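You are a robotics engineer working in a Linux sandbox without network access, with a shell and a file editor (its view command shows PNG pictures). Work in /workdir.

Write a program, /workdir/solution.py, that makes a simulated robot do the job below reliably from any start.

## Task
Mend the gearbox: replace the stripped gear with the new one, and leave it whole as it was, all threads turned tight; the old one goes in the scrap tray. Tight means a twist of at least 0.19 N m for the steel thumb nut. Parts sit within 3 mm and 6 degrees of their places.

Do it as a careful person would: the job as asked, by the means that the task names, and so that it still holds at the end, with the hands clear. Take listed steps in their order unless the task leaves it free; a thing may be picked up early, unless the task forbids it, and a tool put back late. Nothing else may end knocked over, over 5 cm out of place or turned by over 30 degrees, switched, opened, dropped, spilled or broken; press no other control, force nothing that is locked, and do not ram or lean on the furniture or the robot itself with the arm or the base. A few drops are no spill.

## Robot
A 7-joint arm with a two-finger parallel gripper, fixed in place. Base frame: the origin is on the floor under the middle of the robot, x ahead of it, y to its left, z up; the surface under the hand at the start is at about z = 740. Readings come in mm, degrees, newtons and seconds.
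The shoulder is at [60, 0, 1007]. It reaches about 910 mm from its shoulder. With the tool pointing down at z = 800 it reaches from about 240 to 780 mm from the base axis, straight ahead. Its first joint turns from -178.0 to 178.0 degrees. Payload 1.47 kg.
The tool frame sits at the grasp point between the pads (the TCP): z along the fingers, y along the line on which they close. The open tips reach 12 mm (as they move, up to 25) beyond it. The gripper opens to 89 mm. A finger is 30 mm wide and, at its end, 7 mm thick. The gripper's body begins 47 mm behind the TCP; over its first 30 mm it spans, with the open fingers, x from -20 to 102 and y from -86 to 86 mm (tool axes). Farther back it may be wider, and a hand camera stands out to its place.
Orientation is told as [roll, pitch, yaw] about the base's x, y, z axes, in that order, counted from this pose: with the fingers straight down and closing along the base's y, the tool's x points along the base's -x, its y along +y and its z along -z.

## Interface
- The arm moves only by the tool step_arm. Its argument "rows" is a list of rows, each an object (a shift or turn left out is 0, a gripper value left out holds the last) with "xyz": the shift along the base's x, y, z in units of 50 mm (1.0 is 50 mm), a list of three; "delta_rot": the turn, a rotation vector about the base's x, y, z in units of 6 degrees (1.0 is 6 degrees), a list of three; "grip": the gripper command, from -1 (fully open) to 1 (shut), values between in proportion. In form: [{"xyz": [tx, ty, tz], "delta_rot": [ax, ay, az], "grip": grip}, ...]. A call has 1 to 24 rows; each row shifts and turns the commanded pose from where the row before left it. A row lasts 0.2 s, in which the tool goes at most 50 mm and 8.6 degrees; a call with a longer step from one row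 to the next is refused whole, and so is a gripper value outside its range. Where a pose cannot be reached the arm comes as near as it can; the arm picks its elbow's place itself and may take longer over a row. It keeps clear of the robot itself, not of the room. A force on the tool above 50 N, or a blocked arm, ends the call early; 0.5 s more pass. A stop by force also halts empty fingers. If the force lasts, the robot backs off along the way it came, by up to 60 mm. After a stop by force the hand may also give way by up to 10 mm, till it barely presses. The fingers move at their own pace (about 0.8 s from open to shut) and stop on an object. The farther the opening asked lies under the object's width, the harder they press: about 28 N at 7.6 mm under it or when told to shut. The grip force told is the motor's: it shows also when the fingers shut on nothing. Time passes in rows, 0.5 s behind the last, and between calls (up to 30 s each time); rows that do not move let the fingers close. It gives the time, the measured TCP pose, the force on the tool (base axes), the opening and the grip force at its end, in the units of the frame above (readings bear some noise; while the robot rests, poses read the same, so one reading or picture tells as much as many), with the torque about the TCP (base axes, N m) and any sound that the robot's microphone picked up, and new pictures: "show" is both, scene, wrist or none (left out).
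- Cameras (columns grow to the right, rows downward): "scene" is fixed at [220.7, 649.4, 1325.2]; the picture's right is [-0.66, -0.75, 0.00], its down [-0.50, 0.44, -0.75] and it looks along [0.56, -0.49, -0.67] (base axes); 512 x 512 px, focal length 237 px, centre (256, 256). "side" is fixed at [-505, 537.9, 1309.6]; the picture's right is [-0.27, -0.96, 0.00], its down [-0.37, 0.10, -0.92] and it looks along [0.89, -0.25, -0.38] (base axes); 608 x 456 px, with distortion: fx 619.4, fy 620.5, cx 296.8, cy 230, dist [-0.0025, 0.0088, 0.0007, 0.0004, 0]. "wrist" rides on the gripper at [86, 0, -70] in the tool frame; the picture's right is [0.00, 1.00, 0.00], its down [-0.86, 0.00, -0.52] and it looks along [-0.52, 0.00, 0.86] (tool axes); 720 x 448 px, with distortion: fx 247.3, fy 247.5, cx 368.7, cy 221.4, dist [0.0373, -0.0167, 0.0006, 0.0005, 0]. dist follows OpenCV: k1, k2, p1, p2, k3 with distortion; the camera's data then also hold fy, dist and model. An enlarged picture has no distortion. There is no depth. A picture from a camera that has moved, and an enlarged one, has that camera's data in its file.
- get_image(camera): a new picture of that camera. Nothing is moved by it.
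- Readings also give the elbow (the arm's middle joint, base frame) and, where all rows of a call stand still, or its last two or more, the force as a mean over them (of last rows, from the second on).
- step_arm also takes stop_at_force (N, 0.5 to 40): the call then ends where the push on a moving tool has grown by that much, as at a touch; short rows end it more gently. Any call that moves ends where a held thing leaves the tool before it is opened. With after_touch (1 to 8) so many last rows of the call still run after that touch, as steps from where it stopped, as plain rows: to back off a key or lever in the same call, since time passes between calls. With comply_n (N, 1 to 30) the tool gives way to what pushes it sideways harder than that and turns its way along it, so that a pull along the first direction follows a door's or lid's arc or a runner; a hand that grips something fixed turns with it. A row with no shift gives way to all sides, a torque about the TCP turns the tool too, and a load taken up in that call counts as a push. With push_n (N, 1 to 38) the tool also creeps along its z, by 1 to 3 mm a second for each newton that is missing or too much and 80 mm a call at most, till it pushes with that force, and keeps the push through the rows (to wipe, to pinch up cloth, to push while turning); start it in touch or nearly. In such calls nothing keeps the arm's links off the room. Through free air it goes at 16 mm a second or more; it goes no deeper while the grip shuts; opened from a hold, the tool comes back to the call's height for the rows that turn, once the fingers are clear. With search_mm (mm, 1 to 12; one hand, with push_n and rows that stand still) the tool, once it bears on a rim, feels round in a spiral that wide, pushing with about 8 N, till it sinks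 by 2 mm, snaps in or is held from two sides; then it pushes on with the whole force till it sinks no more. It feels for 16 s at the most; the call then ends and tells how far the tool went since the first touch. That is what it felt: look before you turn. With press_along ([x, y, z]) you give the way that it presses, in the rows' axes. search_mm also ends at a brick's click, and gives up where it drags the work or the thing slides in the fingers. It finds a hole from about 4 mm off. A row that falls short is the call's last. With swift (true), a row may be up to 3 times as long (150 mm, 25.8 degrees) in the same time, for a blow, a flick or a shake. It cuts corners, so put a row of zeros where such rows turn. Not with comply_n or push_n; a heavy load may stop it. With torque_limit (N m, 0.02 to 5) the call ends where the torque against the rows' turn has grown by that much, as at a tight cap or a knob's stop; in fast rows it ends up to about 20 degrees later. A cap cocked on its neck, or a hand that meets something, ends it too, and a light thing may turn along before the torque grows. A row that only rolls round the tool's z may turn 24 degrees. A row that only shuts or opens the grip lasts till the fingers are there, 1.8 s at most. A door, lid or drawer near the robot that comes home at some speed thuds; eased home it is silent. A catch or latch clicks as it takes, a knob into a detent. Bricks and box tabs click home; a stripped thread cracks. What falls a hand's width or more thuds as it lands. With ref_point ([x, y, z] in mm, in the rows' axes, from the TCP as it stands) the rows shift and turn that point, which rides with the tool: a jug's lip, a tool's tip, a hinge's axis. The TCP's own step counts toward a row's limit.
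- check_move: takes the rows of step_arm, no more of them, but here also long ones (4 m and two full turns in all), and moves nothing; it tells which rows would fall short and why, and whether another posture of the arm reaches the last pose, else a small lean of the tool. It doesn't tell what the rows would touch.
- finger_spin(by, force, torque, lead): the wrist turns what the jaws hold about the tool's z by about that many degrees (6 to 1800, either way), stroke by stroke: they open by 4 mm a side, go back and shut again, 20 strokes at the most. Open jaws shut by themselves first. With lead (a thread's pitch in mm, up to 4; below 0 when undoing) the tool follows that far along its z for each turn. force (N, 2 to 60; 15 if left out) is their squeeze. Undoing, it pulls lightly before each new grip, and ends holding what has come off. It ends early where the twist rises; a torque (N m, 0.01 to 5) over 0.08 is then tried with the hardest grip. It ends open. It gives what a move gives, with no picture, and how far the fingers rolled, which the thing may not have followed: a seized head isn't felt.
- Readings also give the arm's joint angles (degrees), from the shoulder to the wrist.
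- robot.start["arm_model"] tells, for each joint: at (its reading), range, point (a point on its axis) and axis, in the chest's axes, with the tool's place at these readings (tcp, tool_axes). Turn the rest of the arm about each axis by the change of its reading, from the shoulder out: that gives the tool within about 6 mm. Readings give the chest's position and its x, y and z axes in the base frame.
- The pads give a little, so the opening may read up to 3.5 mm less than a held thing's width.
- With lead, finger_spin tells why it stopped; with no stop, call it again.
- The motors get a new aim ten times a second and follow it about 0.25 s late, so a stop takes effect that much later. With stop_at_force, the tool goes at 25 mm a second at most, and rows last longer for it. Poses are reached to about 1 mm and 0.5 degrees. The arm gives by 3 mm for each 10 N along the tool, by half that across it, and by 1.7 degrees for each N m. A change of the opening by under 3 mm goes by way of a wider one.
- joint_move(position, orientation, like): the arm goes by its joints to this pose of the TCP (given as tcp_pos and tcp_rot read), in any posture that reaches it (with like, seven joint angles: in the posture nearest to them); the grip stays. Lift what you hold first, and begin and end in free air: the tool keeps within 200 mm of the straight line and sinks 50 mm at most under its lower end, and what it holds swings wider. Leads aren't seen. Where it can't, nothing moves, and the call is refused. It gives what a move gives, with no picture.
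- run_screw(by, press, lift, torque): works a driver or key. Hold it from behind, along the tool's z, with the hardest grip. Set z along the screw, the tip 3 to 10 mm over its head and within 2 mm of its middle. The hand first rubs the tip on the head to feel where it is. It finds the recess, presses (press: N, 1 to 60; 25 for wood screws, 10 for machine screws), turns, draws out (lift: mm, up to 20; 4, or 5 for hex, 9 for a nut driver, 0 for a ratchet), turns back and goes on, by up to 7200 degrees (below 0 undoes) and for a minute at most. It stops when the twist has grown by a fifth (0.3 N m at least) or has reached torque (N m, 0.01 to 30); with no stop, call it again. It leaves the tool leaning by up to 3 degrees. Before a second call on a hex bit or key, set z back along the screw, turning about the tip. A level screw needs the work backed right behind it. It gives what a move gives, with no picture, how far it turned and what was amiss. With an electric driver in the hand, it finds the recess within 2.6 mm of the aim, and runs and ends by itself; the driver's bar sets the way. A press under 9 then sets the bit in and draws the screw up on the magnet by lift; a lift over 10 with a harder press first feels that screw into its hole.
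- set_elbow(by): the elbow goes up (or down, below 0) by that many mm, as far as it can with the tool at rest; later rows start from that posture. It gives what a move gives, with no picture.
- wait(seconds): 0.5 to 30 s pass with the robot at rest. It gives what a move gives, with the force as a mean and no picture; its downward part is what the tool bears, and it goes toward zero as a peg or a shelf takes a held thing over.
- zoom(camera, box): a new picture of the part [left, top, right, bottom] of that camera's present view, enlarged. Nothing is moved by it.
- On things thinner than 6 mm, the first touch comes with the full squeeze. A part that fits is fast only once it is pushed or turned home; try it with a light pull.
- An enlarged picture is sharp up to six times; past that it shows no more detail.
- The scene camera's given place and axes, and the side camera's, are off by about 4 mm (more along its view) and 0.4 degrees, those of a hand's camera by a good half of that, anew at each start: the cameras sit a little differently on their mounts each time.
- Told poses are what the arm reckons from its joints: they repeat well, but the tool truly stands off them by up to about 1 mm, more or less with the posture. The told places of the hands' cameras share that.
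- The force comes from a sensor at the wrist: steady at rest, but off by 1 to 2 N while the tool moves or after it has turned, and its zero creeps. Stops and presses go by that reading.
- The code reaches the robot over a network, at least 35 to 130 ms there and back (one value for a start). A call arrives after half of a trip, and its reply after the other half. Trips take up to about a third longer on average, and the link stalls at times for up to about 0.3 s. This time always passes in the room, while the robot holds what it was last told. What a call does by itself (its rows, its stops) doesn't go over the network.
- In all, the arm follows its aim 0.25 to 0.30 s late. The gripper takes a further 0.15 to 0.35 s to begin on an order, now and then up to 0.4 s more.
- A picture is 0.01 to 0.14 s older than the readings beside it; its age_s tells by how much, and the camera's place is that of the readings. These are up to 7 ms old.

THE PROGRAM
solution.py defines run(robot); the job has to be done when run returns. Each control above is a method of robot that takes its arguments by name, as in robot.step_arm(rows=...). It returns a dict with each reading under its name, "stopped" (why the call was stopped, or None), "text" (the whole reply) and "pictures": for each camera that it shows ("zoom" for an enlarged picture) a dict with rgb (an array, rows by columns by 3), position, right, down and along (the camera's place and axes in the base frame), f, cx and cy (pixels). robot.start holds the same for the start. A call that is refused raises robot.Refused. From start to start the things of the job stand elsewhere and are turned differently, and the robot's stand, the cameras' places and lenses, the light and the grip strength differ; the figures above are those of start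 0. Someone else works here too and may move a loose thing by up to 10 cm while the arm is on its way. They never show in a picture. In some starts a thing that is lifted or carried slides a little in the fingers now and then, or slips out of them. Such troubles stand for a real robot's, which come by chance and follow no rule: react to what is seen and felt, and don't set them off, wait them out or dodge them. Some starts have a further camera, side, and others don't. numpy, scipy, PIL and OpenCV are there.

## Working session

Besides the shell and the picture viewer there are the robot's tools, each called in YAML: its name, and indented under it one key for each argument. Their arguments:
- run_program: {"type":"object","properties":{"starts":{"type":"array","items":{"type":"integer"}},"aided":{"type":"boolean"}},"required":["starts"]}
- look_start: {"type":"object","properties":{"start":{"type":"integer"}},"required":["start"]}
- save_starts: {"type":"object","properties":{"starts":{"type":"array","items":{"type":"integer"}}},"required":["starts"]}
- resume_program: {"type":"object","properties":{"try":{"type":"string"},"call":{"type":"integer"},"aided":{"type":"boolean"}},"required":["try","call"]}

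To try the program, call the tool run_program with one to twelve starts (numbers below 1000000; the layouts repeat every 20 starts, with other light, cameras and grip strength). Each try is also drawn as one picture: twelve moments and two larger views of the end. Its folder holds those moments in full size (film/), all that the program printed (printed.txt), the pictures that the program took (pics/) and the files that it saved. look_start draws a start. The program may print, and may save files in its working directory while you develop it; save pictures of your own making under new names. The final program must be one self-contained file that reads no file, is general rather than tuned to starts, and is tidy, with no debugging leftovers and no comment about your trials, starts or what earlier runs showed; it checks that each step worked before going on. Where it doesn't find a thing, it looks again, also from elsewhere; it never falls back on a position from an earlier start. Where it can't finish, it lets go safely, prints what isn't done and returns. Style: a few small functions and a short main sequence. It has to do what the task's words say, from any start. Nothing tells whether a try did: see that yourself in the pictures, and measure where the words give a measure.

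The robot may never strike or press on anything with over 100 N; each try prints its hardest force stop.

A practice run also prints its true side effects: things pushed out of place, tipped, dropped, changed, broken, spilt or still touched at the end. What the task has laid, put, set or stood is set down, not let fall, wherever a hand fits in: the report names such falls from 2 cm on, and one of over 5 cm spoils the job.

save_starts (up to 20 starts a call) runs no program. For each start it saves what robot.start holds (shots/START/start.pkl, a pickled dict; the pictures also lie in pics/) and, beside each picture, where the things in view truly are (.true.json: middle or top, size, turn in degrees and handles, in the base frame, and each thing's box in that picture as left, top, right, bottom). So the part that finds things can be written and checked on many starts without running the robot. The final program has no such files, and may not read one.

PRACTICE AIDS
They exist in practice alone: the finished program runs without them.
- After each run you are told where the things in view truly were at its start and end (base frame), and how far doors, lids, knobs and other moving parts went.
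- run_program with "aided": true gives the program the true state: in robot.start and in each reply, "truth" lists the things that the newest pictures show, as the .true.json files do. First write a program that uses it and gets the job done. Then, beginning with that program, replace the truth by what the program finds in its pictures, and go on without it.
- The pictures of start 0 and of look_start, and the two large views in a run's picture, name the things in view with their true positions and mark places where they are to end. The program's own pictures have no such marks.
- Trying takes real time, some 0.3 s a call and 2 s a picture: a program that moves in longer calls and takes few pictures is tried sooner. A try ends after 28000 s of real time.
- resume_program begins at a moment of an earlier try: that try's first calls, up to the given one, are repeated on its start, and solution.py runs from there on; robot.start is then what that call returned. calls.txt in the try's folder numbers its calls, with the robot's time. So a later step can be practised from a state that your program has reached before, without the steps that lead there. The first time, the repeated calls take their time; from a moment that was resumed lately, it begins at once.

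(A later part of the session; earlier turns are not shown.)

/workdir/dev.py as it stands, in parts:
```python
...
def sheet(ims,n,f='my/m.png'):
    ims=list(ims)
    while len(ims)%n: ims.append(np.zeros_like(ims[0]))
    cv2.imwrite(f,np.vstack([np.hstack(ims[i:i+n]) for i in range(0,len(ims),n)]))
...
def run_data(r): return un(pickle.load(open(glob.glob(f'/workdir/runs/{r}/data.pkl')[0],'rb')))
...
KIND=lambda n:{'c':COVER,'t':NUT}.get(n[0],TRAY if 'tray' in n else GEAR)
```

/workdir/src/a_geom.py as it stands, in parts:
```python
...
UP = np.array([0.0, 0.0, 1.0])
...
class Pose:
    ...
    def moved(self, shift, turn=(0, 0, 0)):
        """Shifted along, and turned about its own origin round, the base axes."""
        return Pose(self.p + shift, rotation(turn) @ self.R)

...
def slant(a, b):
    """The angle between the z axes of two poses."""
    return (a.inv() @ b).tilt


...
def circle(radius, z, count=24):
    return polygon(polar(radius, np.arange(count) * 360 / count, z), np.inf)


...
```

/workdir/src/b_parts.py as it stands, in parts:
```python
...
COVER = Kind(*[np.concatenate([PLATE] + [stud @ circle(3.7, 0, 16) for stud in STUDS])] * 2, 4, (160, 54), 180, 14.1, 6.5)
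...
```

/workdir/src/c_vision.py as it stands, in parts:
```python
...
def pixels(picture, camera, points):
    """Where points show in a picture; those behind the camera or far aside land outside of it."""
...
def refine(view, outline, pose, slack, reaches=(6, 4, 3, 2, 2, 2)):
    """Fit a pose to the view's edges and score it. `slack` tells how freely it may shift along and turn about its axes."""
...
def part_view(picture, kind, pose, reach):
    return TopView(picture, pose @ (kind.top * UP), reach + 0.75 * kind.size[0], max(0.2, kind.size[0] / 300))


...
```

```bash
cd /workdir; for s in 3 0; do echo $s; grep -B7 -A1 TROUBLE runs/009_start$s/log.txt | cut -c1-260; done; echo; sed -n '/start the first nut/,/start the second/p' runs/009_start4/log.txt | cut -c1-220
```

```text
3
113 t235 403.5 255.2 878.2 | -0.4 -0.1 -163.4 F -0.2 0.1 -0.1 Mz 0.0 w 60.0 0 q7 19
    phases [9.   9.02] 0.8 [-0.17  0.23  0.  ] 0.0
115 t237 529.9 136.6 877.3 | -0.3 0.0 170.5 F -0.1 -0.1 -0.1 Mz -0.01 w 60.0 0 q7 30
    sees new gear [530.49 137.33 750.6 ] [0.28 0.07 0.1 ] tilt 0.13 score 0.95
117 t239 530.0 137.3 806.9 | -0.3 0.0 170.6 F 0.1 0.0 -0.3 Mz 0.0 w 24.9 0 q7 34
118 t241 530.3 136.6 785.0 | -0.2 0.0 170.6 F -0.1 -0.1 -0.4 Mz 0.0 w 24.9 0 q7 36 stop_a=5
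119 t243 530.2 137.1 784.9 | -0.3 0.1 170.6 F -0.2 0.1 -0.1 Mz -0.01 w 0.0 21 q7 36
    TROUBLE the grip on the new gear missed
120 t245 402.6 255.3 877.8 | -0.2 0.1 -163.7 F -0.1 0.0 -0.1 Mz 0.0 w 60.0 0 q7 19
--
145 t288 599.7 93.2 804.0 | -0.3 -0.1 -133.4 F -0.1 0.4 -0.6 Mz 0.0 w 25.2 0 q7 -25
146 t290 599.7 92.9 781.5 | -0.3 -0.1 -133.4 F -0.1 -0.1 0.3 Mz -0.01 w 25.2 0 q7 -24 stop_a=5
147 t291 599.6 92.8 781.5 | -0.3 -0.1 -133.4 F 0.0 0.1 0.3 Mz 0.0 w 14.1 26 q7 -24
148 t293 600.0 92.5 802.3 | -0.3 -0.1 -133.4 F -0.1 0.0 -0.7 Mz 0.0 w 14.1 26 q7 -25 stop_a=10
149 t297 421.3 334.1 859.2 | -0.5 0.2 -73.6 F -0.1 -0.2 -0.3 Mz -0.01 w 14.1 25 q7 -51
    grasp cover [ 0.56 -0.07  0.06] slant 4.24 score 0.72 False
      -> [  0.04  -0.02 -30.94] -0.06
    TROUBLE the cover has slid in the fingers
    place [600.55  93.11 750.5 ] 44.8
--
164 t319 600.6 92.4 803.8 | -0.2 -0.1 -133.5 F -0.1 -0.1 -0.1 Mz -0.01 w 25.2 0 q7 -25
165 t321 600.9 92.0 781.5 | -0.2 -0.1 -133.4 F 0.3 0.2 -0.1 Mz -0.01 w 25.2 0 q7 -24 stop_a=5
166 t323 600.9 91.9 781.5 | -0.3 -0.1 -133.5 F 0.4 -0.1 -0.1 Mz -0.02 w 14.1 26 q7 -24
167 t325 601.3 91.3 802.0 | -0.2 -0.1 -133.5 F 0.2 -0.1 -0.6 Mz 0.0 w 14.1 26 q7 -25 stop_a=10
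168 t328 420.8 334.7 859.2 | -0.4 0.2 -72.9 F -0.1 -0.1 -0.3 Mz 0.01 w 14.1 26 q7 -52
    grasp cover [ 0.1 -0.7 -0.4] slant 4.39 score 0.75 False
      -> [ -0.05  -0.31 -31.4 ] -0.17
    TROUBLE the cover has slid in the fingers
0
128 t255 537.9 250.0 877.4 | -0.2 0.2 -125.1 F 0.2 0.2 -0.4 Mz 0.0 w 59.7 0 q7 -23
    phases [9.15 9.02] 0.8 [-0.1  -0.18  0.  ] 0.0
130 t258 735.1 144.9 877.8 | -0.2 0.2 -140.5 F 0.2 0.0 -0.3 Mz 0.0 w 60.1 0 q7 -25
    sees new gear [734.6  145.24 750.91] [0.16 0.04 0.11] tilt 0.4 score 0.97
132 t260 734.9 144.7 807.2 | -0.2 0.1 -140.5 F 0.5 -0.3 -0.6 Mz -0.01 w 25.0 0 q7 -25
133 t262 734.6 145.3 785.6 | -0.2 0.2 -140.4 F -0.3 -0.1 0.3 Mz -0.01 w 25.0 0 q7 -25 stop_a=5
134 t264 734.4 145.4 785.0 | -0.2 0.1 -140.5 F -0.1 0.0 0.2 Mz 0.0 w 0.0 22 q7 -25
    TROUBLE the grip on the new gear missed
135 t267 537.6 250.3 877.9 | -0.1 0.2 -125.1 F -0.2 0.3 0.4 Mz -0.01 w 60.5 0 q7 -23
--
175 t329 678.0 206.3 877.6 | 0.1 0.0 126.6 F 0.0 -0.1 0.5 Mz 0.0 w 60.1 0 q7 70
    sees thumb nut [678.1  206.3  750.98] [ 0.01 -0.37  0.18] tilt 0.39 score 0.91
177 t331 677.6 205.8 800.8 | 0.2 0.0 126.6 F 0.0 -0.1 0.0 Mz 0.0 w 34.7 0 q7 70
178 t333 678.2 206.4 778.5 | 0.1 0.0 126.6 F 0.1 0.0 0.3 Mz 0.0 w 34.7 0 q7 70 stop_a=5
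179 t334 678.0 206.4 778.3 | 0.2 0.0 126.6 F -0.4 0.0 0.2 Mz 0.0 w 24.6 28 q7 70
180 t336 677.6 206.2 798.7 | 0.2 0.0 126.6 F 0.0 0.0 -0.4 Mz -0.01 w 24.6 28 q7 70 stop_a=10
181 t338 632.3 238.0 879.0 | -0.2 0.0 131.1 F 1.2 2.0 0.6 Mz 0.0 w 0.0 22 q7 70 stopped in row 7: the held thing left the tool; the commanded pose is now the measured one
    TROUBLE a move was cut short
    place [674.99 198.88 750.8 ] 53.26
182 t340 675.7 196.7 812.6 | 0.2 0.1 130.6 F 0.3 0.1 0.0 Mz 0.0 w 0.0 23 q7 65
    off [ 0.7 -2.3  0.3] [-0.08 -0.07 -0.43]
    TROUBLE the thumb nut slipped out of the fingers

    ===== start the first nut after call 158
159 t309 434.7 189.1 877.4 | 0.0 -0.1 141.9 F -0.2 0.0 0.1 Mz -0.01 w 59.9 0 q7 64
    stud [-0.23 -0.2   0.  ] 0.99
161 t311 556.9 106.0 877.1 | 0.2 -0.3 121.9 F -0.3 -0.1 -0.2 Mz 0.0 w 59.9 0 q7 72
    sees thumb nut [557.6  106.21 751.2 ] [0.17 0.06 0.8 ] tilt 0.21 score 0.9
163 t313 557.2 106.6 800.1 | 0.2 -0.3 122.0 F 0.0 0.0 -0.1 Mz 0.0 w 34.8 0 q7 73
164 t315 557.2 106.3 778.2 | 0.2 -0.2 122.0 F 0.0 0.1 0.2 Mz 0.01 w 34.8 0 q7 74 stop_a=5
165 t316 557.2 106.3 778.2 | 0.2 -0.2 122.0 F -0.2 0.0 0.3 Mz 0.0 w 24.4 28 q7 74
166 t318 556.9 106.4 798.3 | 0.2 -0.3 122.0 F 0.2 -0.1 -0.5 Mz -0.01 w 24.4 27 q7 73 stop_a=10
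167 t323 488.6 146.5 856.6 | 0.0 -0.1 -17.8 F 0.2 -0.1 -0.7 Mz 0.0 w 24.4 28 q7 -142
    grasp thumb nut [-0.33  0.97 -0.48] slant 0.02 score 0.84 True
      -> [ -0.83   0.64 -27.8 ] -0.1
169 t324 488.7 146.1 847.7 | 0.4 -0.3 -17.8 F 0.2 -0.1 -0.8 Mz 0.0 w 24.4 28 q7 -143
170 t326 489.3 146.0 843.0 | 0.4 -0.3 -17.8 F 0.2 0.0 0.3 Mz 0.0 w 24.4 28 q7 -142 stop_a=4 TOUCH
    lower [-0.2  -0.04 -0.2 ]
171 t331 489.2 146.5 842.2 | 0.3 -0.5 55.8 F -0.9 0.1 2.9 Mz 0.03 w 24.4 28 q7 141
    off [-0.1  0.5  1.2] [ 0.11 -0.19 -0.4 ]
172 t333 488.5 145.6 842.1 | 0.3 -0.5 56.1 F 0.0 0.0 -2.4 Mz -0.02 w 24.1 27 q7 140 stop_a=7 TOUCH
173 t334 489.4 146.2 842.1 | 0.3 -0.5 56.1 F -0.1 0.3 -0.1 Mz -0.01 w 33.3 0 q7 140
    ===== tighten the first nut after call 173
174 t338 489.4 147.6 842.8 | 0.1 0.2 -17.8 F -0.2 0.2 -0.2 Mz 0.0 w 33.3 0 q7 -142
175 t339 489.0 145.2 842.7 | -0.2 0.3 -18.0 F -1.6 -3.7 1.1 Mz -0.02 w 24.1 8 q7 -142
    off [ 0.  -1.8  0.3] [-0.1   0.35  0.09]
176 t342 488.6 145.7 841.3 | 0.0 0.5 55.9 F -3.0 -3.4 1.9 Mz 0.0 w 23.7 7 q7 142 torque=0.09
    off [-0.4 -1.3 -0.3] [-0.41  0.28 -0.01]
177 t343 489.4 147.4 841.7 | -0.1 0.1 55.9 F 0.1 -0.2 0.0 Mz 0.0 w 33.3 0 q7 142
178 t347 489.7 147.3 842.2 | -0.2 0.3 -18.0 F 0.0 -0.2 -0.3 Mz 0.0 w 33.3 0 q7 -141
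179 t349 489.3 145.3 842.3 | -0.3 0.1 -18.0 F 0.2 -3.5 0.5 Mz 0.02 w 24.1 7 q7 -141
    off [ 0.3 -1.7  0.7] [-0.25  0.19  0.09]
180 t352 488.8 146.2 840.9 | 0.2 0.5 55.9 F -3.1 -2.2 1.9 Mz 0.01 w 24.1 8 q7 142 torque=0.09
181 t353 488.9 146.2 841.0 | 0.2 0.5 55.9 F 0.1 0.0 0.2 Mz 0.0 w 33.3 0 q7 142
182 t357 489.8 147.6 841.1 | 0.1 0.1 -17.9 F 0.1 0.0 0.1 Mz 0.0 w 33.3 0 q7 -141
183 t358 489.3 145.3 840.7 | -0.2 0.1 -18.2 F 0.1 -3.4 0.6 Mz 0.03 w 24.1 7 q7 -140
    off [ 0.3 -1.7 -0.1] [-0.16  0.16 -0.11]
184 t361 488.7 146.2 839.7 | 0.0 0.3 56.0 F -1.2 -2.4 0.5 Mz 0.03 w 24.1 7 q7 142 torque=0.09
185 t362 489.8 147.2 840.2 | 0.0 0.3 56.0 F 0.0 0.1 0.2 Mz 0.0 w 33.3 0 q7 142
186 t365 489.5 147.2 840.3 | 0.0 0.2 -17.7 F 0.0 0.0 0.0 Mz 0.0 w 33.3 0 q7 -141
187 t367 489.3 145.6 840.0 | -0.3 0.2 -18.0 F -1.2 -2.6 0.6 Mz 0.03 w 24.1 8 q7 -140
    off [ 0.3 -1.4  0. ] [-0.22  0.28  0.09]
188 t370 488.9 146.2 838.8 | 0.0 0.3 55.9 F -1.6 -2.6 1.4 Mz 0.02 w 24.1 7 q7 143 torque=0.09
189 t372 489.7 147.5 839.1 | 0.0 0.3 55.9 F 0.1 0.0 0.2 Mz 0.0 w 33.3 0 q7 143
190 t375 489.4 146.9 839.7 | -0.3 0.2 -17.8 F 0.0 0.2 0.1 Mz 0.0 w 33.3 0 q7 -140
191 t376 488.9 145.7 839.7 | -0.2 0.0 -18.0 F -0.8 -2.6 0.6 Mz 0.02 w 24.1 9 q7 -140
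    off [-0.1 -1.3  0.5] [-0.19  0.06  0.09]
192 t379 488.9 146.1 838.4 | 0.0 0.2 55.9 F -1.1 -2.6 1.0 Mz 0.02 w 24.1 8 q7 143 torque=0.09
193 t381 489.9 147.4 838.9 | -0.1 0.2 55.9 F -0.1 0.3 0.2 Mz 0.0 w 33.3 0 q7 143
194 t384 488.9 147.1 838.3 | -0.1 0.2 -17.9 F 0.0 0.3 -0.1 Mz 0.01 w 33.3 0 q7 -140
195 t385 489.3 145.5 838.1 | -0.4 0.3 -18.1 F -1.1 -2.4 0.7 Mz 0.02 w 24.1 8 q7 -140
    off [ 0.3 -1.5 -0.3] [-0.29  0.41 -0.01]
196 t388 489.0 146.3 837.4 | 0.0 0.4 55.8 F -0.8 -2.8 0.4 Mz 0.02 w 24.1 8 q7 143 torque=0.09
197 t390 489.7 147.5 837.6 | 0.0 0.4 55.8 F 0.0 0.1 0.2 Mz -0.01 w 33.3 0 q7 143
198 t393 489.8 147.2 837.8 | 0.1 0.3 -18.0 F 0.0 0.1 0.1 Mz -0.01 w 33.3 0 q7 -140
199 t395 489.4 145.6 838.0 | -0.3 0.4 -18.2 F -1.0 -2.4 0.7 Mz 0.02 w 24.1 8 q7 -140
    off [ 0.4 -1.4  0.1] [-0.16  0.47 -0.11]
200 t397 489.0 145.8 836.9 | 0.1 0.0 168.3 F -2.0 -0.4 0.4 Mz 0.0 w 24.8 9 q7 32 torque=0.09 stopped in row 9: the torque grew by the amount asked; the commanded pose is now the measured one
201 t399 489.0 145.7 836.9 | 0.1 0.0 165.6 F -0.6 0.0 0.4 Mz 0.16 w 24.8 27 q7 34
202 t400 489.0 145.7 836.9 | 0.1 0.0 162.6 F -0.4 -0.2 0.3 Mz 0.23 w 24.8 26 q7 37
203 t401 489.0 145.7 836.8 | 0.1 0.0 159.6 F -0.3 -0.2 0.3 Mz 0.23 w 24.8 26 q7 40
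204 t402 489.0 145.7 836.7 | 0.1 -0.1 156.5 F -2.0 -1.2 0.9 Mz 0.2 w 24.8 26 q7 43
205 t403 489.3 145.5 836.6 | 0.1 -0.1 153.4 F -0.1 -0.5 0.2 Mz 0.19 w 24.8 26 q7 46
206 t405 488.9 145.7 836.6 | 0.1 -0.1 150.4 F -1.2 -0.4 0.2 Mz 0.09 w 24.8 27 q7 49
207 t406 489.3 145.4 836.7 | -0.1 -0.1 147.5 F -2.1 -2.0 0.3 Mz 0.1 w 24.8 27 q7 52
208 t407 489.4 145.1 837.3 | 0.0 0.0 144.1 F 1.3 -1.8 -0.5 Mz 0.02 w 24.4 25 q7 55
209 t408 488.9 145.6 837.6 | 0.1 0.2 141.3 F 1.1 -1.9 -0.1 Mz 0.04 w 24.4 25 q7 58
210 t409 489.6 146.0 837.1 | 0.1 0.2 138.4 F 0.4 -1.1 -0.5 Mz 0.1 w 24.1 25 q7 61
211 t410 489.5 145.9 836.9 | 0.1 0.2 135.3 F 0.9 -2.1 0.0 Mz 0.16 w 23.7 24 q7 64
212 t411 489.3 145.7 836.9 | 0.1 0.2 132.8 F -0.9 -1.1 0.3 Mz 0.22 w 24.1 25 q7 67
213 t412 489.3 145.6 836.9 | 0.2 0.2 129.9 F -1.9 -2.0 0.1 Mz 0.32 w 24.1 24 q7 70
214 t414 489.5 146.2 837.2 | 0.2 0.2 129.4 F -0.3 -0.1 0.2 Mz 0.0 w 32.9 0 q7 70
215 t416 489.4 146.1 878.0 | 0.1 0.2 129.4 F -0.3 0.1 0.1 Mz -0.01 w 59.9 0 q7 70
    sees thumb nut [487.91 146.9  808.2 ] [-1.33 -0.27 -1.2 ] tilt 0.33 score 0.83
    ===== start the second nut after call 216
```

```bash
cd /workdir && for s in 3 0 4 9 1 2; do echo "== $s"; f=runs/009_start$s/log.txt; grep calib $f; grep -e '->' $f | sed 's/ *-> //; s/\].*/]/' | tr '\n' ' '; echo; grep -e 'stud \[' -e '  nut \[' -e search\  -e scan $f | tr -s ' ' | tr '\n' ' '; echo; sed -n '/tighten the first/,$p' $f | awk '/torque grew/{printf "\nSTOP "} / w 2[345]\.[0-9] (1[5-9]|[23][0-9]) /{for(i=1;i<=NF;i++) if($i=="Mz") printf "%s(%s) ", $(i+1), $(i+4)}'; echo; done; grep -A8 'grip on the new' runs/009_start3/log.txt | cut -c1-200
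cat > t10.py <<'E'
exec(open('dev.py').read())
ims=[]
def show(n,p,pose):
    im=(255*(p['rgb'][...,::-1]/255)**.6).astype(np.uint8).copy()
    cs,_=cv2.findContours(p['free'],cv2.RETR_LIST,cv2.CHAIN_APPROX_SIMPLE); cv2.drawContours(im,cs,-1,(0,0,255),1)
    if pose:
      for u in pixels(p,p['camera'],(pose@KIND(n).outline).mean(1)): cv2.circle(im,(int(u[0]),int(u[1])),1,(0,255,0),-1)
    c=np.zeros((450,720,3),np.uint8); f=min(450/im.shape[0],720/im.shape[1]); im=cv2.resize(im,None,fx=f,fy=f)[:450,:720]; c[:im.shape[0],:im.shape[1]]=im
    return c
D=run_data(f'009_start3')
for n,p,g,r,pose,sc in D['grasp'][-3:]: ims.append(show(n,p,pose)); print(slant(g,pose),sc)
ims.append(show('',D['scan'][0][0],None))
sheet(ims,2)
E
python3 t10.py; sed -n '/^def show/,/return c/p' t10.py >> dev.py
```

```text
== 3
    calib [ 4.02 -2.61 -0.04 -0.08 -0.02 -3.94  3.78  1.09 -0.04] 8 0.1
[ -0.28  -0.05 -28.  ] [ -0.06  -0.26 -28.  ] [ -0.28  -0.03 -31.1 ] [  0.44   0.19 -34.81] [  0.2    0.08 -34.8 ] [  0.04  -0.02 -30.94] [ -0.17  -0.6  -35.37] [ -0.05  -0.31 -31.4 ] 
 nut [-0.12 0.37 0. ]  nut [0.23 0.61 0. ]  scan [(array([469.6 , 120.25, 739.5 ]), 0.62), (array([472.72, 123.4 , 750.5 ]), 0.67), (array([477.08, 129.1 , 768.5 ]), 0.63), (array([448.36, 238.51, 787.5 ]), 0.39), (array([455.84, 237.43, 805.5 ]), 0.31)]  search [-0.04 -1.08 -0.2 ] 

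== 0
    calib [-1.82 -0.32  0.1  -0.09 -0.05 -0.04 -1.93  0.78 -0.07] 8 0.17
[  0.49   0.57 -28.  ] [ -0.13   0.6  -29.56] [  0.21   0.59 -28.  ] [ -0.11   0.29 -31.  ] [  0.46   0.67 -34.73] [  0.96   0.45 -34.7 ] [  0.55  -0.01 -31.2 ] 
 nut [-0.06 0.38 0. ]  nut [0.2 0.58 0. ]  scan [(array([689.54, 154.03, 739.8 ]), 0.69), (array([691.41, 156.58, 750.8 ]), 0.73), (array([695.79, 160.4 , 768.8 ]), 0.59), (array([699.54, 164.88, 787.8 ]), 0.4), (array([604.58, 259.81, 805.8 ]), 0.24)]  stud [ 0.11 -0.2 0. ] 0.99 

== 4
    calib [-1.39  1.39  0.02  0.04  0.01 -3.03 -0.99  2.34  0.07] 8 0.07
[ -0.1    0.17 -28.  ] [ -0.47   0.17 -28.  ] [ -1.14   0.18 -31.8 ] [  0.43   0.37 -34.28] [ -0.85   0.22 -34.36] [  0.24   0.06 -34.1 ] [  0.41  -0.07 -31.5 ] [ -0.83   0.64 -27.8 ] [  1.09  -0.01 -28.3 ] 
 nut [-0.25 -0.17 0. ]  nut [-0.02 0.28 0. ]  stud [-0.23 -0.2 0. ] 0.99  stud [0.52 0.05 0. ] 0.99 

STOP 0.16(27) 0.23(26) 0.23(26) 0.2(26) 0.19(26) 0.09(27) 0.1(27) 0.02(25) 0.04(25) 0.1(25) 0.16(24) 0.22(25) 0.32(24) 0.0(28) -0.01(28) 0.0(28) 0.01(28) -0.01(28) 0.01(28) -0.03(28) 
STOP 0.21(26) 0.26(27) 0.24(26) 0.38(27) 
== 9
    calib [ 0.62  0.27  0.19 -0.2  -0.11  0.66 -0.9   1.13  0.04] 8 0.08
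[ -1.43   0.28 -28.  ] [ -0.3    0.23 -28.  ] [  0.39  -0.18 -31.2 ] [  0.42   0.03 -35.33] [ -0.4    0.16 -34.5 ] [  1.24   0.09 -31.5 ] [  0.12  -0.19 -27.5 ] [  0.16   0.13 -28.2 ] 
 nut [-0.04 0.19 0. ]  nut [-0.2 0.09 0. ]  search [ 0.34 0.32 -0. ]  stud [0.12 0.32 0. ] 0.99  stud [0.25 0.02 0. ] 0.98 

STOP 0.14(27) 0.12(26) 0.16(26) 0.27(26) 0.24(27) 0.34(27) 0.0(28) 0.0(28) 0.0(28) -0.01(28) 0.0(28) 0.01(28) -0.01(28) 
STOP 0.11(26) 0.18(26) 0.14(27) 0.18(27) 0.13(27) 0.1(26) 0.04(26) 0.03(26) 0.01(26) 0.02(25) 0.13(24) 0.12(25) 0.26(25) 0.26(24) 0.22(25) 0.2(26) 0.19(27) 0.2(27) 0.15(26) 0.15(26) 0.11(26) 0.05(26) -0.01(26) -0.02(25) 0.11(25) 0.19(25) 0.27(25) 0.2(26) 0.26(26) 0.22(26) 
STOP 0.22(27) 0.24(27) 0.25(28) 0.25(28) 0.19(28) 0.19(28) 0.06(28) 0.12(27) 0.06(28) 0.01(27) 0.02(26) 0.12(26) 0.22(25) 0.38(26) 
== 1
    calib [-1.56  0.26  0.06 -0.   -0.01  1.51 -0.57  0.94 -0.02] 8 0.04
[ -1.38  -0.42 -28.  ] [ -0.17  -0.68 -28.  ] [ -0.73  -0.32 -31.5 ] [  0.07  -0.02 -34.24] [  0.49  -0.03 -34.8 ] [  0.63  -0.39 -31.49] [  0.12  -0.21 -28.  ] [  0.78  -0.21 -28.1 ] 
 nut [0.58 0.24 0. ]  nut [-0.06 -0.55 0. ]  stud [ 0.04 -0.29 0. ] 0.99  stud [ 0.04 -0.36 0. ] 0.98 

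STOP 0.03(27) 0.03(26) 0.03(26) 0.03(26) 0.04(26) 0.01(25) 0.06(25) 0.06(25) 0.07(25) 0.08(25) 0.12(25) 0.18(25) 0.2(25) 0.26(25) 0.27(25) 0.26(25) 0.3(25) 0.01(28) -0.01(28) -0.01(28) 0.0(28) -0.01(28) 0.01(28) 0.02(28) 
STOP 0.19(27) 0.24(26) 0.19(27) 0.18(27) 0.1(27) 0.16(26) 0.12(26) 0.05(25) -0.01(25) 0.1(24) 0.22(24) 0.3(25) 
== 2
    calib [ 1.31 -0.29  0.14  0.03  0.02 -0.19 -1.59  1.16 -0.  ] 8 0.09
[ -0.58   0.07 -28.  ] [ -0.87   0.33 -28.  ] [ -0.49   0.15 -31.2 ] [ -0.09   0.22 -34.63] [  2.36   0.57 -34.42] [  1.01  -0.29 -34.1 ] [  0.85  -0.24 -31.8 ] [ -0.02   0.49 -27.9 ] [  1.17   0.02 -27.8 ] 
 nut [0.03 0.12 0. ]  nut [-0.06 0.27 0. ]  search [-0.59 -0.15 -0. ]  stud [-0.4 0.15 0. ] 0.99  stud [0.39 0.42 0. ] 0.99 

STOP 0.1(26) 0.11(26) 0.15(26) 0.15(26) 0.18(26) 0.28(26) -0.01(28) 0.01(28) -0.03(28) -0.03(28) -0.01(29) 0.06(27) -0.03(28) 
STOP 0.08(27) 0.0(27) 0.11(26) 0.11(26) 0.11(26) 0.16(26) 0.15(26) 0.17(27) 0.16(27) 0.15(26) 0.33(27) 
    TROUBLE the grip on the new gear missed
120 t245 402.6 255.3 877.8 | -0.2 0.1 -163.7 F -0.1 0.0 -0.1 Mz 0.0 w 60.0 0 q7 19
    phases [9.01 9.04] 0.8 [ 0.24 -0.27  0.  ] -0.0
122 t248 530.3 136.6 877.7 | -0.4 -0.2 170.4 F -0.3 0.2 0.1 Mz 0.0 w 60.0 0 q7 30
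    sees new gear [511.79 119.91 750.6 ] [-18.64 -17.44   0.1 ] tilt 1.33 score 0.1
124 t252 530.3 136.4 987.8 | -0.5 -0.1 -103.9 F 0.2 0.1 -0.1 Mz 0.01 w 60.0 0 q7 -58
    scan [(array([469.6 , 120.25, 739.5 ]), 0.62), (array([472.72, 123.4 , 750.5 ]), 0.67), (array([477.08, 129.1 , 768.5 ]), 0.63), (array([448.36, 238.51, 787.5 ]), 0.39), (array([455.84, 237.43, 80
126 t255 471.8 123.2 877.2 | 0.1 -0.2 -108.6 F -0.1 0.1 0.0 Mz 0.01 w 60.0 0 q7 -55
    sees new gear [472.88 123.2  750.5 ] [ 0.16 -0.21 -0.  ] tilt 0.08 score 0.97
4.236941359911105 0.71735107421875
4.049939646146009 0.8961355209350585
4.391871045813227 0.7539888000488282
```

View /workdir/my/m.png

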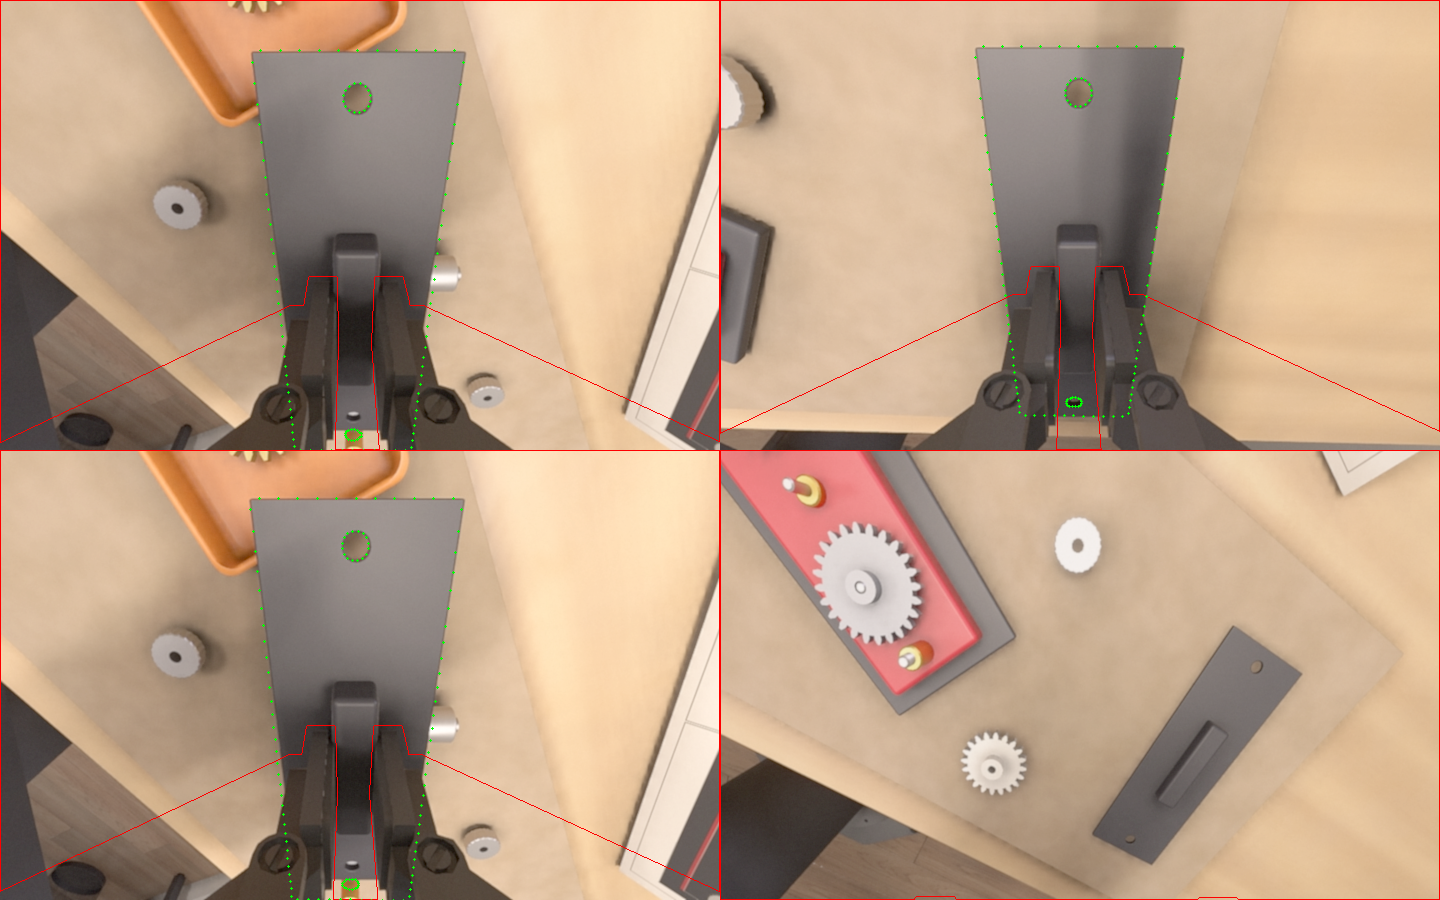

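```bash
cd /workdir && sed -n '/===== fit the cover/,$p' runs/009_start3/log.txt | cut -c1-150 | sed -n 9,26p; for s in 0 4 9 1 2; do grep -A5 'grasp cover' runs/009_start$s/log.txt | grep -e grasp -e lower | tr -s ' ' | tr '\n' ' '; echo; done; grep -A5 'grasp thumb' runs/009_start0/log.txt | cut -c1-150 | head -14
cat > t10.py <<'E'
exec(open('dev.py').read())
for s in (3,0,4,9,1,2):
  D=run_data(f'009_start{s}')
  for n,p,g,r,pose,sc in D['grasp']:
    if n!='cover': continue
    v=part_view(p,COVER,g,12)
    print(s,[round(refine(v,COVER.outline,g.moved(UP*dz),[3,.5,0,0,0,.2],(3,2,2))[1],2) for dz in range(-6,4)])
E
python3 t10.py
```

```text
148 t293 600.0 92.5 802.3 | -0.3 -0.1 -133.4 F -0.1 0.0 -0.7 Mz 0.0 w 14.1 26 q7 -25 stop_a=10
149 t297 421.3 334.1 859.2 | -0.5 0.2 -73.6 F -0.1 -0.2 -0.3 Mz -0.01 w 14.1 25 q7 -51
    grasp cover [ 0.56 -0.07  0.06] slant 4.24 score 0.72 False
      -> [  0.04  -0.02 -30.94] -0.06
    TROUBLE the cover has slid in the fingers
    place [600.55  93.11 750.5 ] 44.8
151 t300 599.4 90.6 815.1 | -0.1 4.0 -133.1 F -0.1 -0.4 -0.4 Mz 0.0 w 14.1 26 q7 -29
    grasp cover [-0.53 -0.61 -4.4 ] slant 4.05 score 0.9 False
      -> [ -0.17  -0.6  -35.37] -0.04
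153 t302 601.1 91.8 820.3 | -0.4 0.0 -133.5 F -0.1 -0.1 -0.8 Mz -0.01 w 14.1 26 q7 -27
154 t304 601.0 91.7 791.1 | -0.4 0.0 -133.5 F 0.0 0.2 -0.1 Mz 0.02 w 14.1 26 q7 -25 stop_a=4
155 t306 601.2 91.9 786.0 | -0.3 0.0 -133.5 F -0.1 -0.1 0.3 Mz 0.01 w 14.1 26 q7 -24 stop_a=4 TOUCH
    lower [ 0.23 -0.5   0.14]
156 t307 601.1 91.9 785.9 | -0.3 0.0 -133.5 F -0.1 -0.2 -0.4 Mz 0.01 w 24.0 0 q7 -24
157 t308 600.5 91.9 806.6 | -0.3 0.0 -133.5 F -0.1 -0.1 -0.4 Mz -0.01 w 24.0 0 q7 -25
158 t310 600.9 92.1 877.0 | -0.3 0.0 -133.5 F -0.1 -0.1 -0.3 Mz -0.01 w 60.0 0 q7 -28
    sees cover [601.33  92.35 751.06] [ 0.59 -0.22  0.43] tilt 0.17 score 0.91
160 t313 403.1 255.7 877.6 | 0.1 0.1 -163.3 F -0.3 -0.1 -0.2 Mz 0.0 w 60.0 0 q7 20
 grasp cover [-0.26 -0.73 -0.05] slant 0.1 score 0.85 True  lower [ 0.33 -0.18 0. ]  grasp cover [ 0.24 -0.35 -0.17] slant 0.35 score 0.85 True  lower [ 0.55 0.23 -0.1 ] 
 grasp cover [-0.6 -0.46 -0.52] slant 0.18 score 0.88 True  lower [ 0.26 -0.5 0.1 ]  grasp cover [ 0.14 -0.18 -0.23] slant 0.18 score 0.88 True  lower [ 0.26 -0.13 0.2 ] 
 grasp cover [-0.38 -0.13 -0.15] slant 0.07 score 0.9 True  lower [-0.05 0.1 0.2 ]  grasp cover [0.53 0.44 0.42] slant 0.08 score 0.82 True  lower [ 0.34 0.22 10.4 ] 
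 grasp cover [-0.8 -0.49 0.13] slant 0.0 score 0.92 True  lower [-0.05 -0.08 0.1 ]  grasp cover [ 0.97 -0.51 -0.01] slant 0.02 score 0.82 True  lower [ 0.03 -0.01 -0.1 ] 
 grasp cover [-0.86 0.26 -0.25] slant 0.0 score 0.88 True  lower [ 0.56 -0.28 -0.1 ]  grasp cover [ 0.47 0.03 -0.08] slant 0.01 score 0.87 True  lower [ 0.6 -0.07 -0.1 ] 
    grasp thumb nut [ 0.45  0.55 -0.06] slant 0.38 score 0.79 True
      -> [  0.49   0.57 -28.  ] 0.0
46 t99 674.4 208.6 785.2 | 0.0 0.1 -23.3 F 0.1 -0.1 -0.1 Mz 0.0 w 24.2 28 q7 -128 stop_a=4
47 t101 674.5 208.8 779.2 | 0.1 0.1 -23.3 F -0.1 0.1 0.1 Mz 0.0 w 24.2 28 q7 -128 stop_a=4 TOUCH
    lower [-0.49  0.92  0.4 ]
48 t103 674.5 208.8 779.1 | 0.1 0.1 -23.3 F 0.2 0.2 0.1 Mz 0.0 w 33.9 0 q7 -128
--
    grasp thumb nut [-0.23  0.28 -2.18] slant 3.97 score 0.77 False
      -> [ -0.13   0.6  -29.56] 0.04
60 t116 674.0 208.4 813.3 | -1.8 -2.4 -23.2 F 0.3 0.3 -0.2 Mz 0.0 w 23.8 28 q7 -126
61 t118 674.6 208.5 785.4 | -1.8 -2.5 -23.2 F 0.0 -0.2 -0.3 Mz 0.0 w 23.8 28 q7 -126 stop_a=4
62 t120 674.6 208.6 783.6 | -1.8 -2.5 -23.3 F 0.0 0.4 0.4 Mz 0.0 w 23.8 28 q7 -126 stop_a=4 TOUCH
    lower [0.56 0.16 3.26]
--
3 [np.float64(0.47), np.float64(0.41), np.float64(0.47), np.float64(0.64), np.float64(0.7), np.float64(0.88), np.float64(0.89), np.float64(0.79), np.float64(0.6), np.float64(0.43)]
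3 [np.float64(0.66), np.float64(0.83), np.float64(0.82), np.float64(0.69), np.float64(0.57), np.float64(0.43), np.float64(0.46), np.float64(0.41), np.float64(0.32), np.float64(0.27)]
3 [np.float64(0.49), np.float64(0.58), np.float64(0.66), np.float64(0.65), np.float64(0.66), np.float64(0.65), np.float64(0.68), np.float64(0.62), np.float64(0.57), np.float64(0.55)]
3 [np.float64(0.71), np.float64(0.84), np.float64(0.75), np.float64(0.66), np.float64(0.5), np.float64(0.42), np.float64(0.42), np.float64(0.35), np.float64(0.28), np.float64(0.26)]
0 [np.float64(0.44), np.float64(0.46), np.float64(0.45), np.float64(0.61), np.float64(0.64), np.float64(0.79), np.float64(0.85), np.float64(0.76), np.float64(0.65), np.float64(0.51)]
0 [np.float64(0.46), np.float64(0.48), np.float64(0.52), np.float64(0.57), np.float64(0.68), np.float64(0.85), np.float64(0.79), np.float64(0.68), np.float64(0.54), np.float64(0.45)]
4 [np.float64(0.41), np.float64(0.43), np.float64(0.55), np.float64(0.66), np.float64(0.69), np.float64(0.89), np.float64(0.86), np.float64(0.71), np.float64(0.51), np.float64(0.41)]
4 [np.float64(0.44), np.float64(0.45), np.float64(0.48), np.float64(0.6), np.float64(0.61), np.float64(0.8), np.float64(0.88), np.float64(0.73), np.float64(0.57), np.float64(0.4)]
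9 [np.float64(0.38), np.float64(0.49), np.float64(0.45), np.float64(0.53), np.float64(0.61), np.float64(0.82), np.float64(0.89), np.float64(0.78), np.float64(0.59), np.float64(0.58)]
9 [np.float64(0.33), np.float64(0.43), np.float64(0.46), np.float64(0.53), np.float64(0.53), np.float64(0.61), np.float64(0.79), np.float64(0.8), np.float64(0.67), np.float64(0.46)]
1 [np.float64(0.39), np.float64(0.43), np.float64(0.41), np.float64(0.53), np.float64(0.61), np.float64(0.78), np.float64(0.92), np.float64(0.83), np.float64(0.69), np.float64(0.5)]
1 [np.float64(0.38), np.float64(0.41), np.float64(0.22), np.float64(0.56), np.float64(0.55), np.float64(0.73), np.float64(0.82), np.float64(0.61), np.float64(0.54), np.float64(0.41)]
2 [np.float64(0.39), np.float64(0.42), np.float64(0.44), np.float64(0.59), np.float64(0.66), np.float64(0.87), np.float64(0.87), np.float64(0.76), np.float64(0.57), np.float64(0.55)]
2 [np.float64(0.43), np.float64(0.5), np.float64(0.56), np.float64(0.56), np.float64(0.6), np.float64(0.78), np.float64(0.86), np.float64(0.77), np.float64(0.65), np.float64(0.46)]
```

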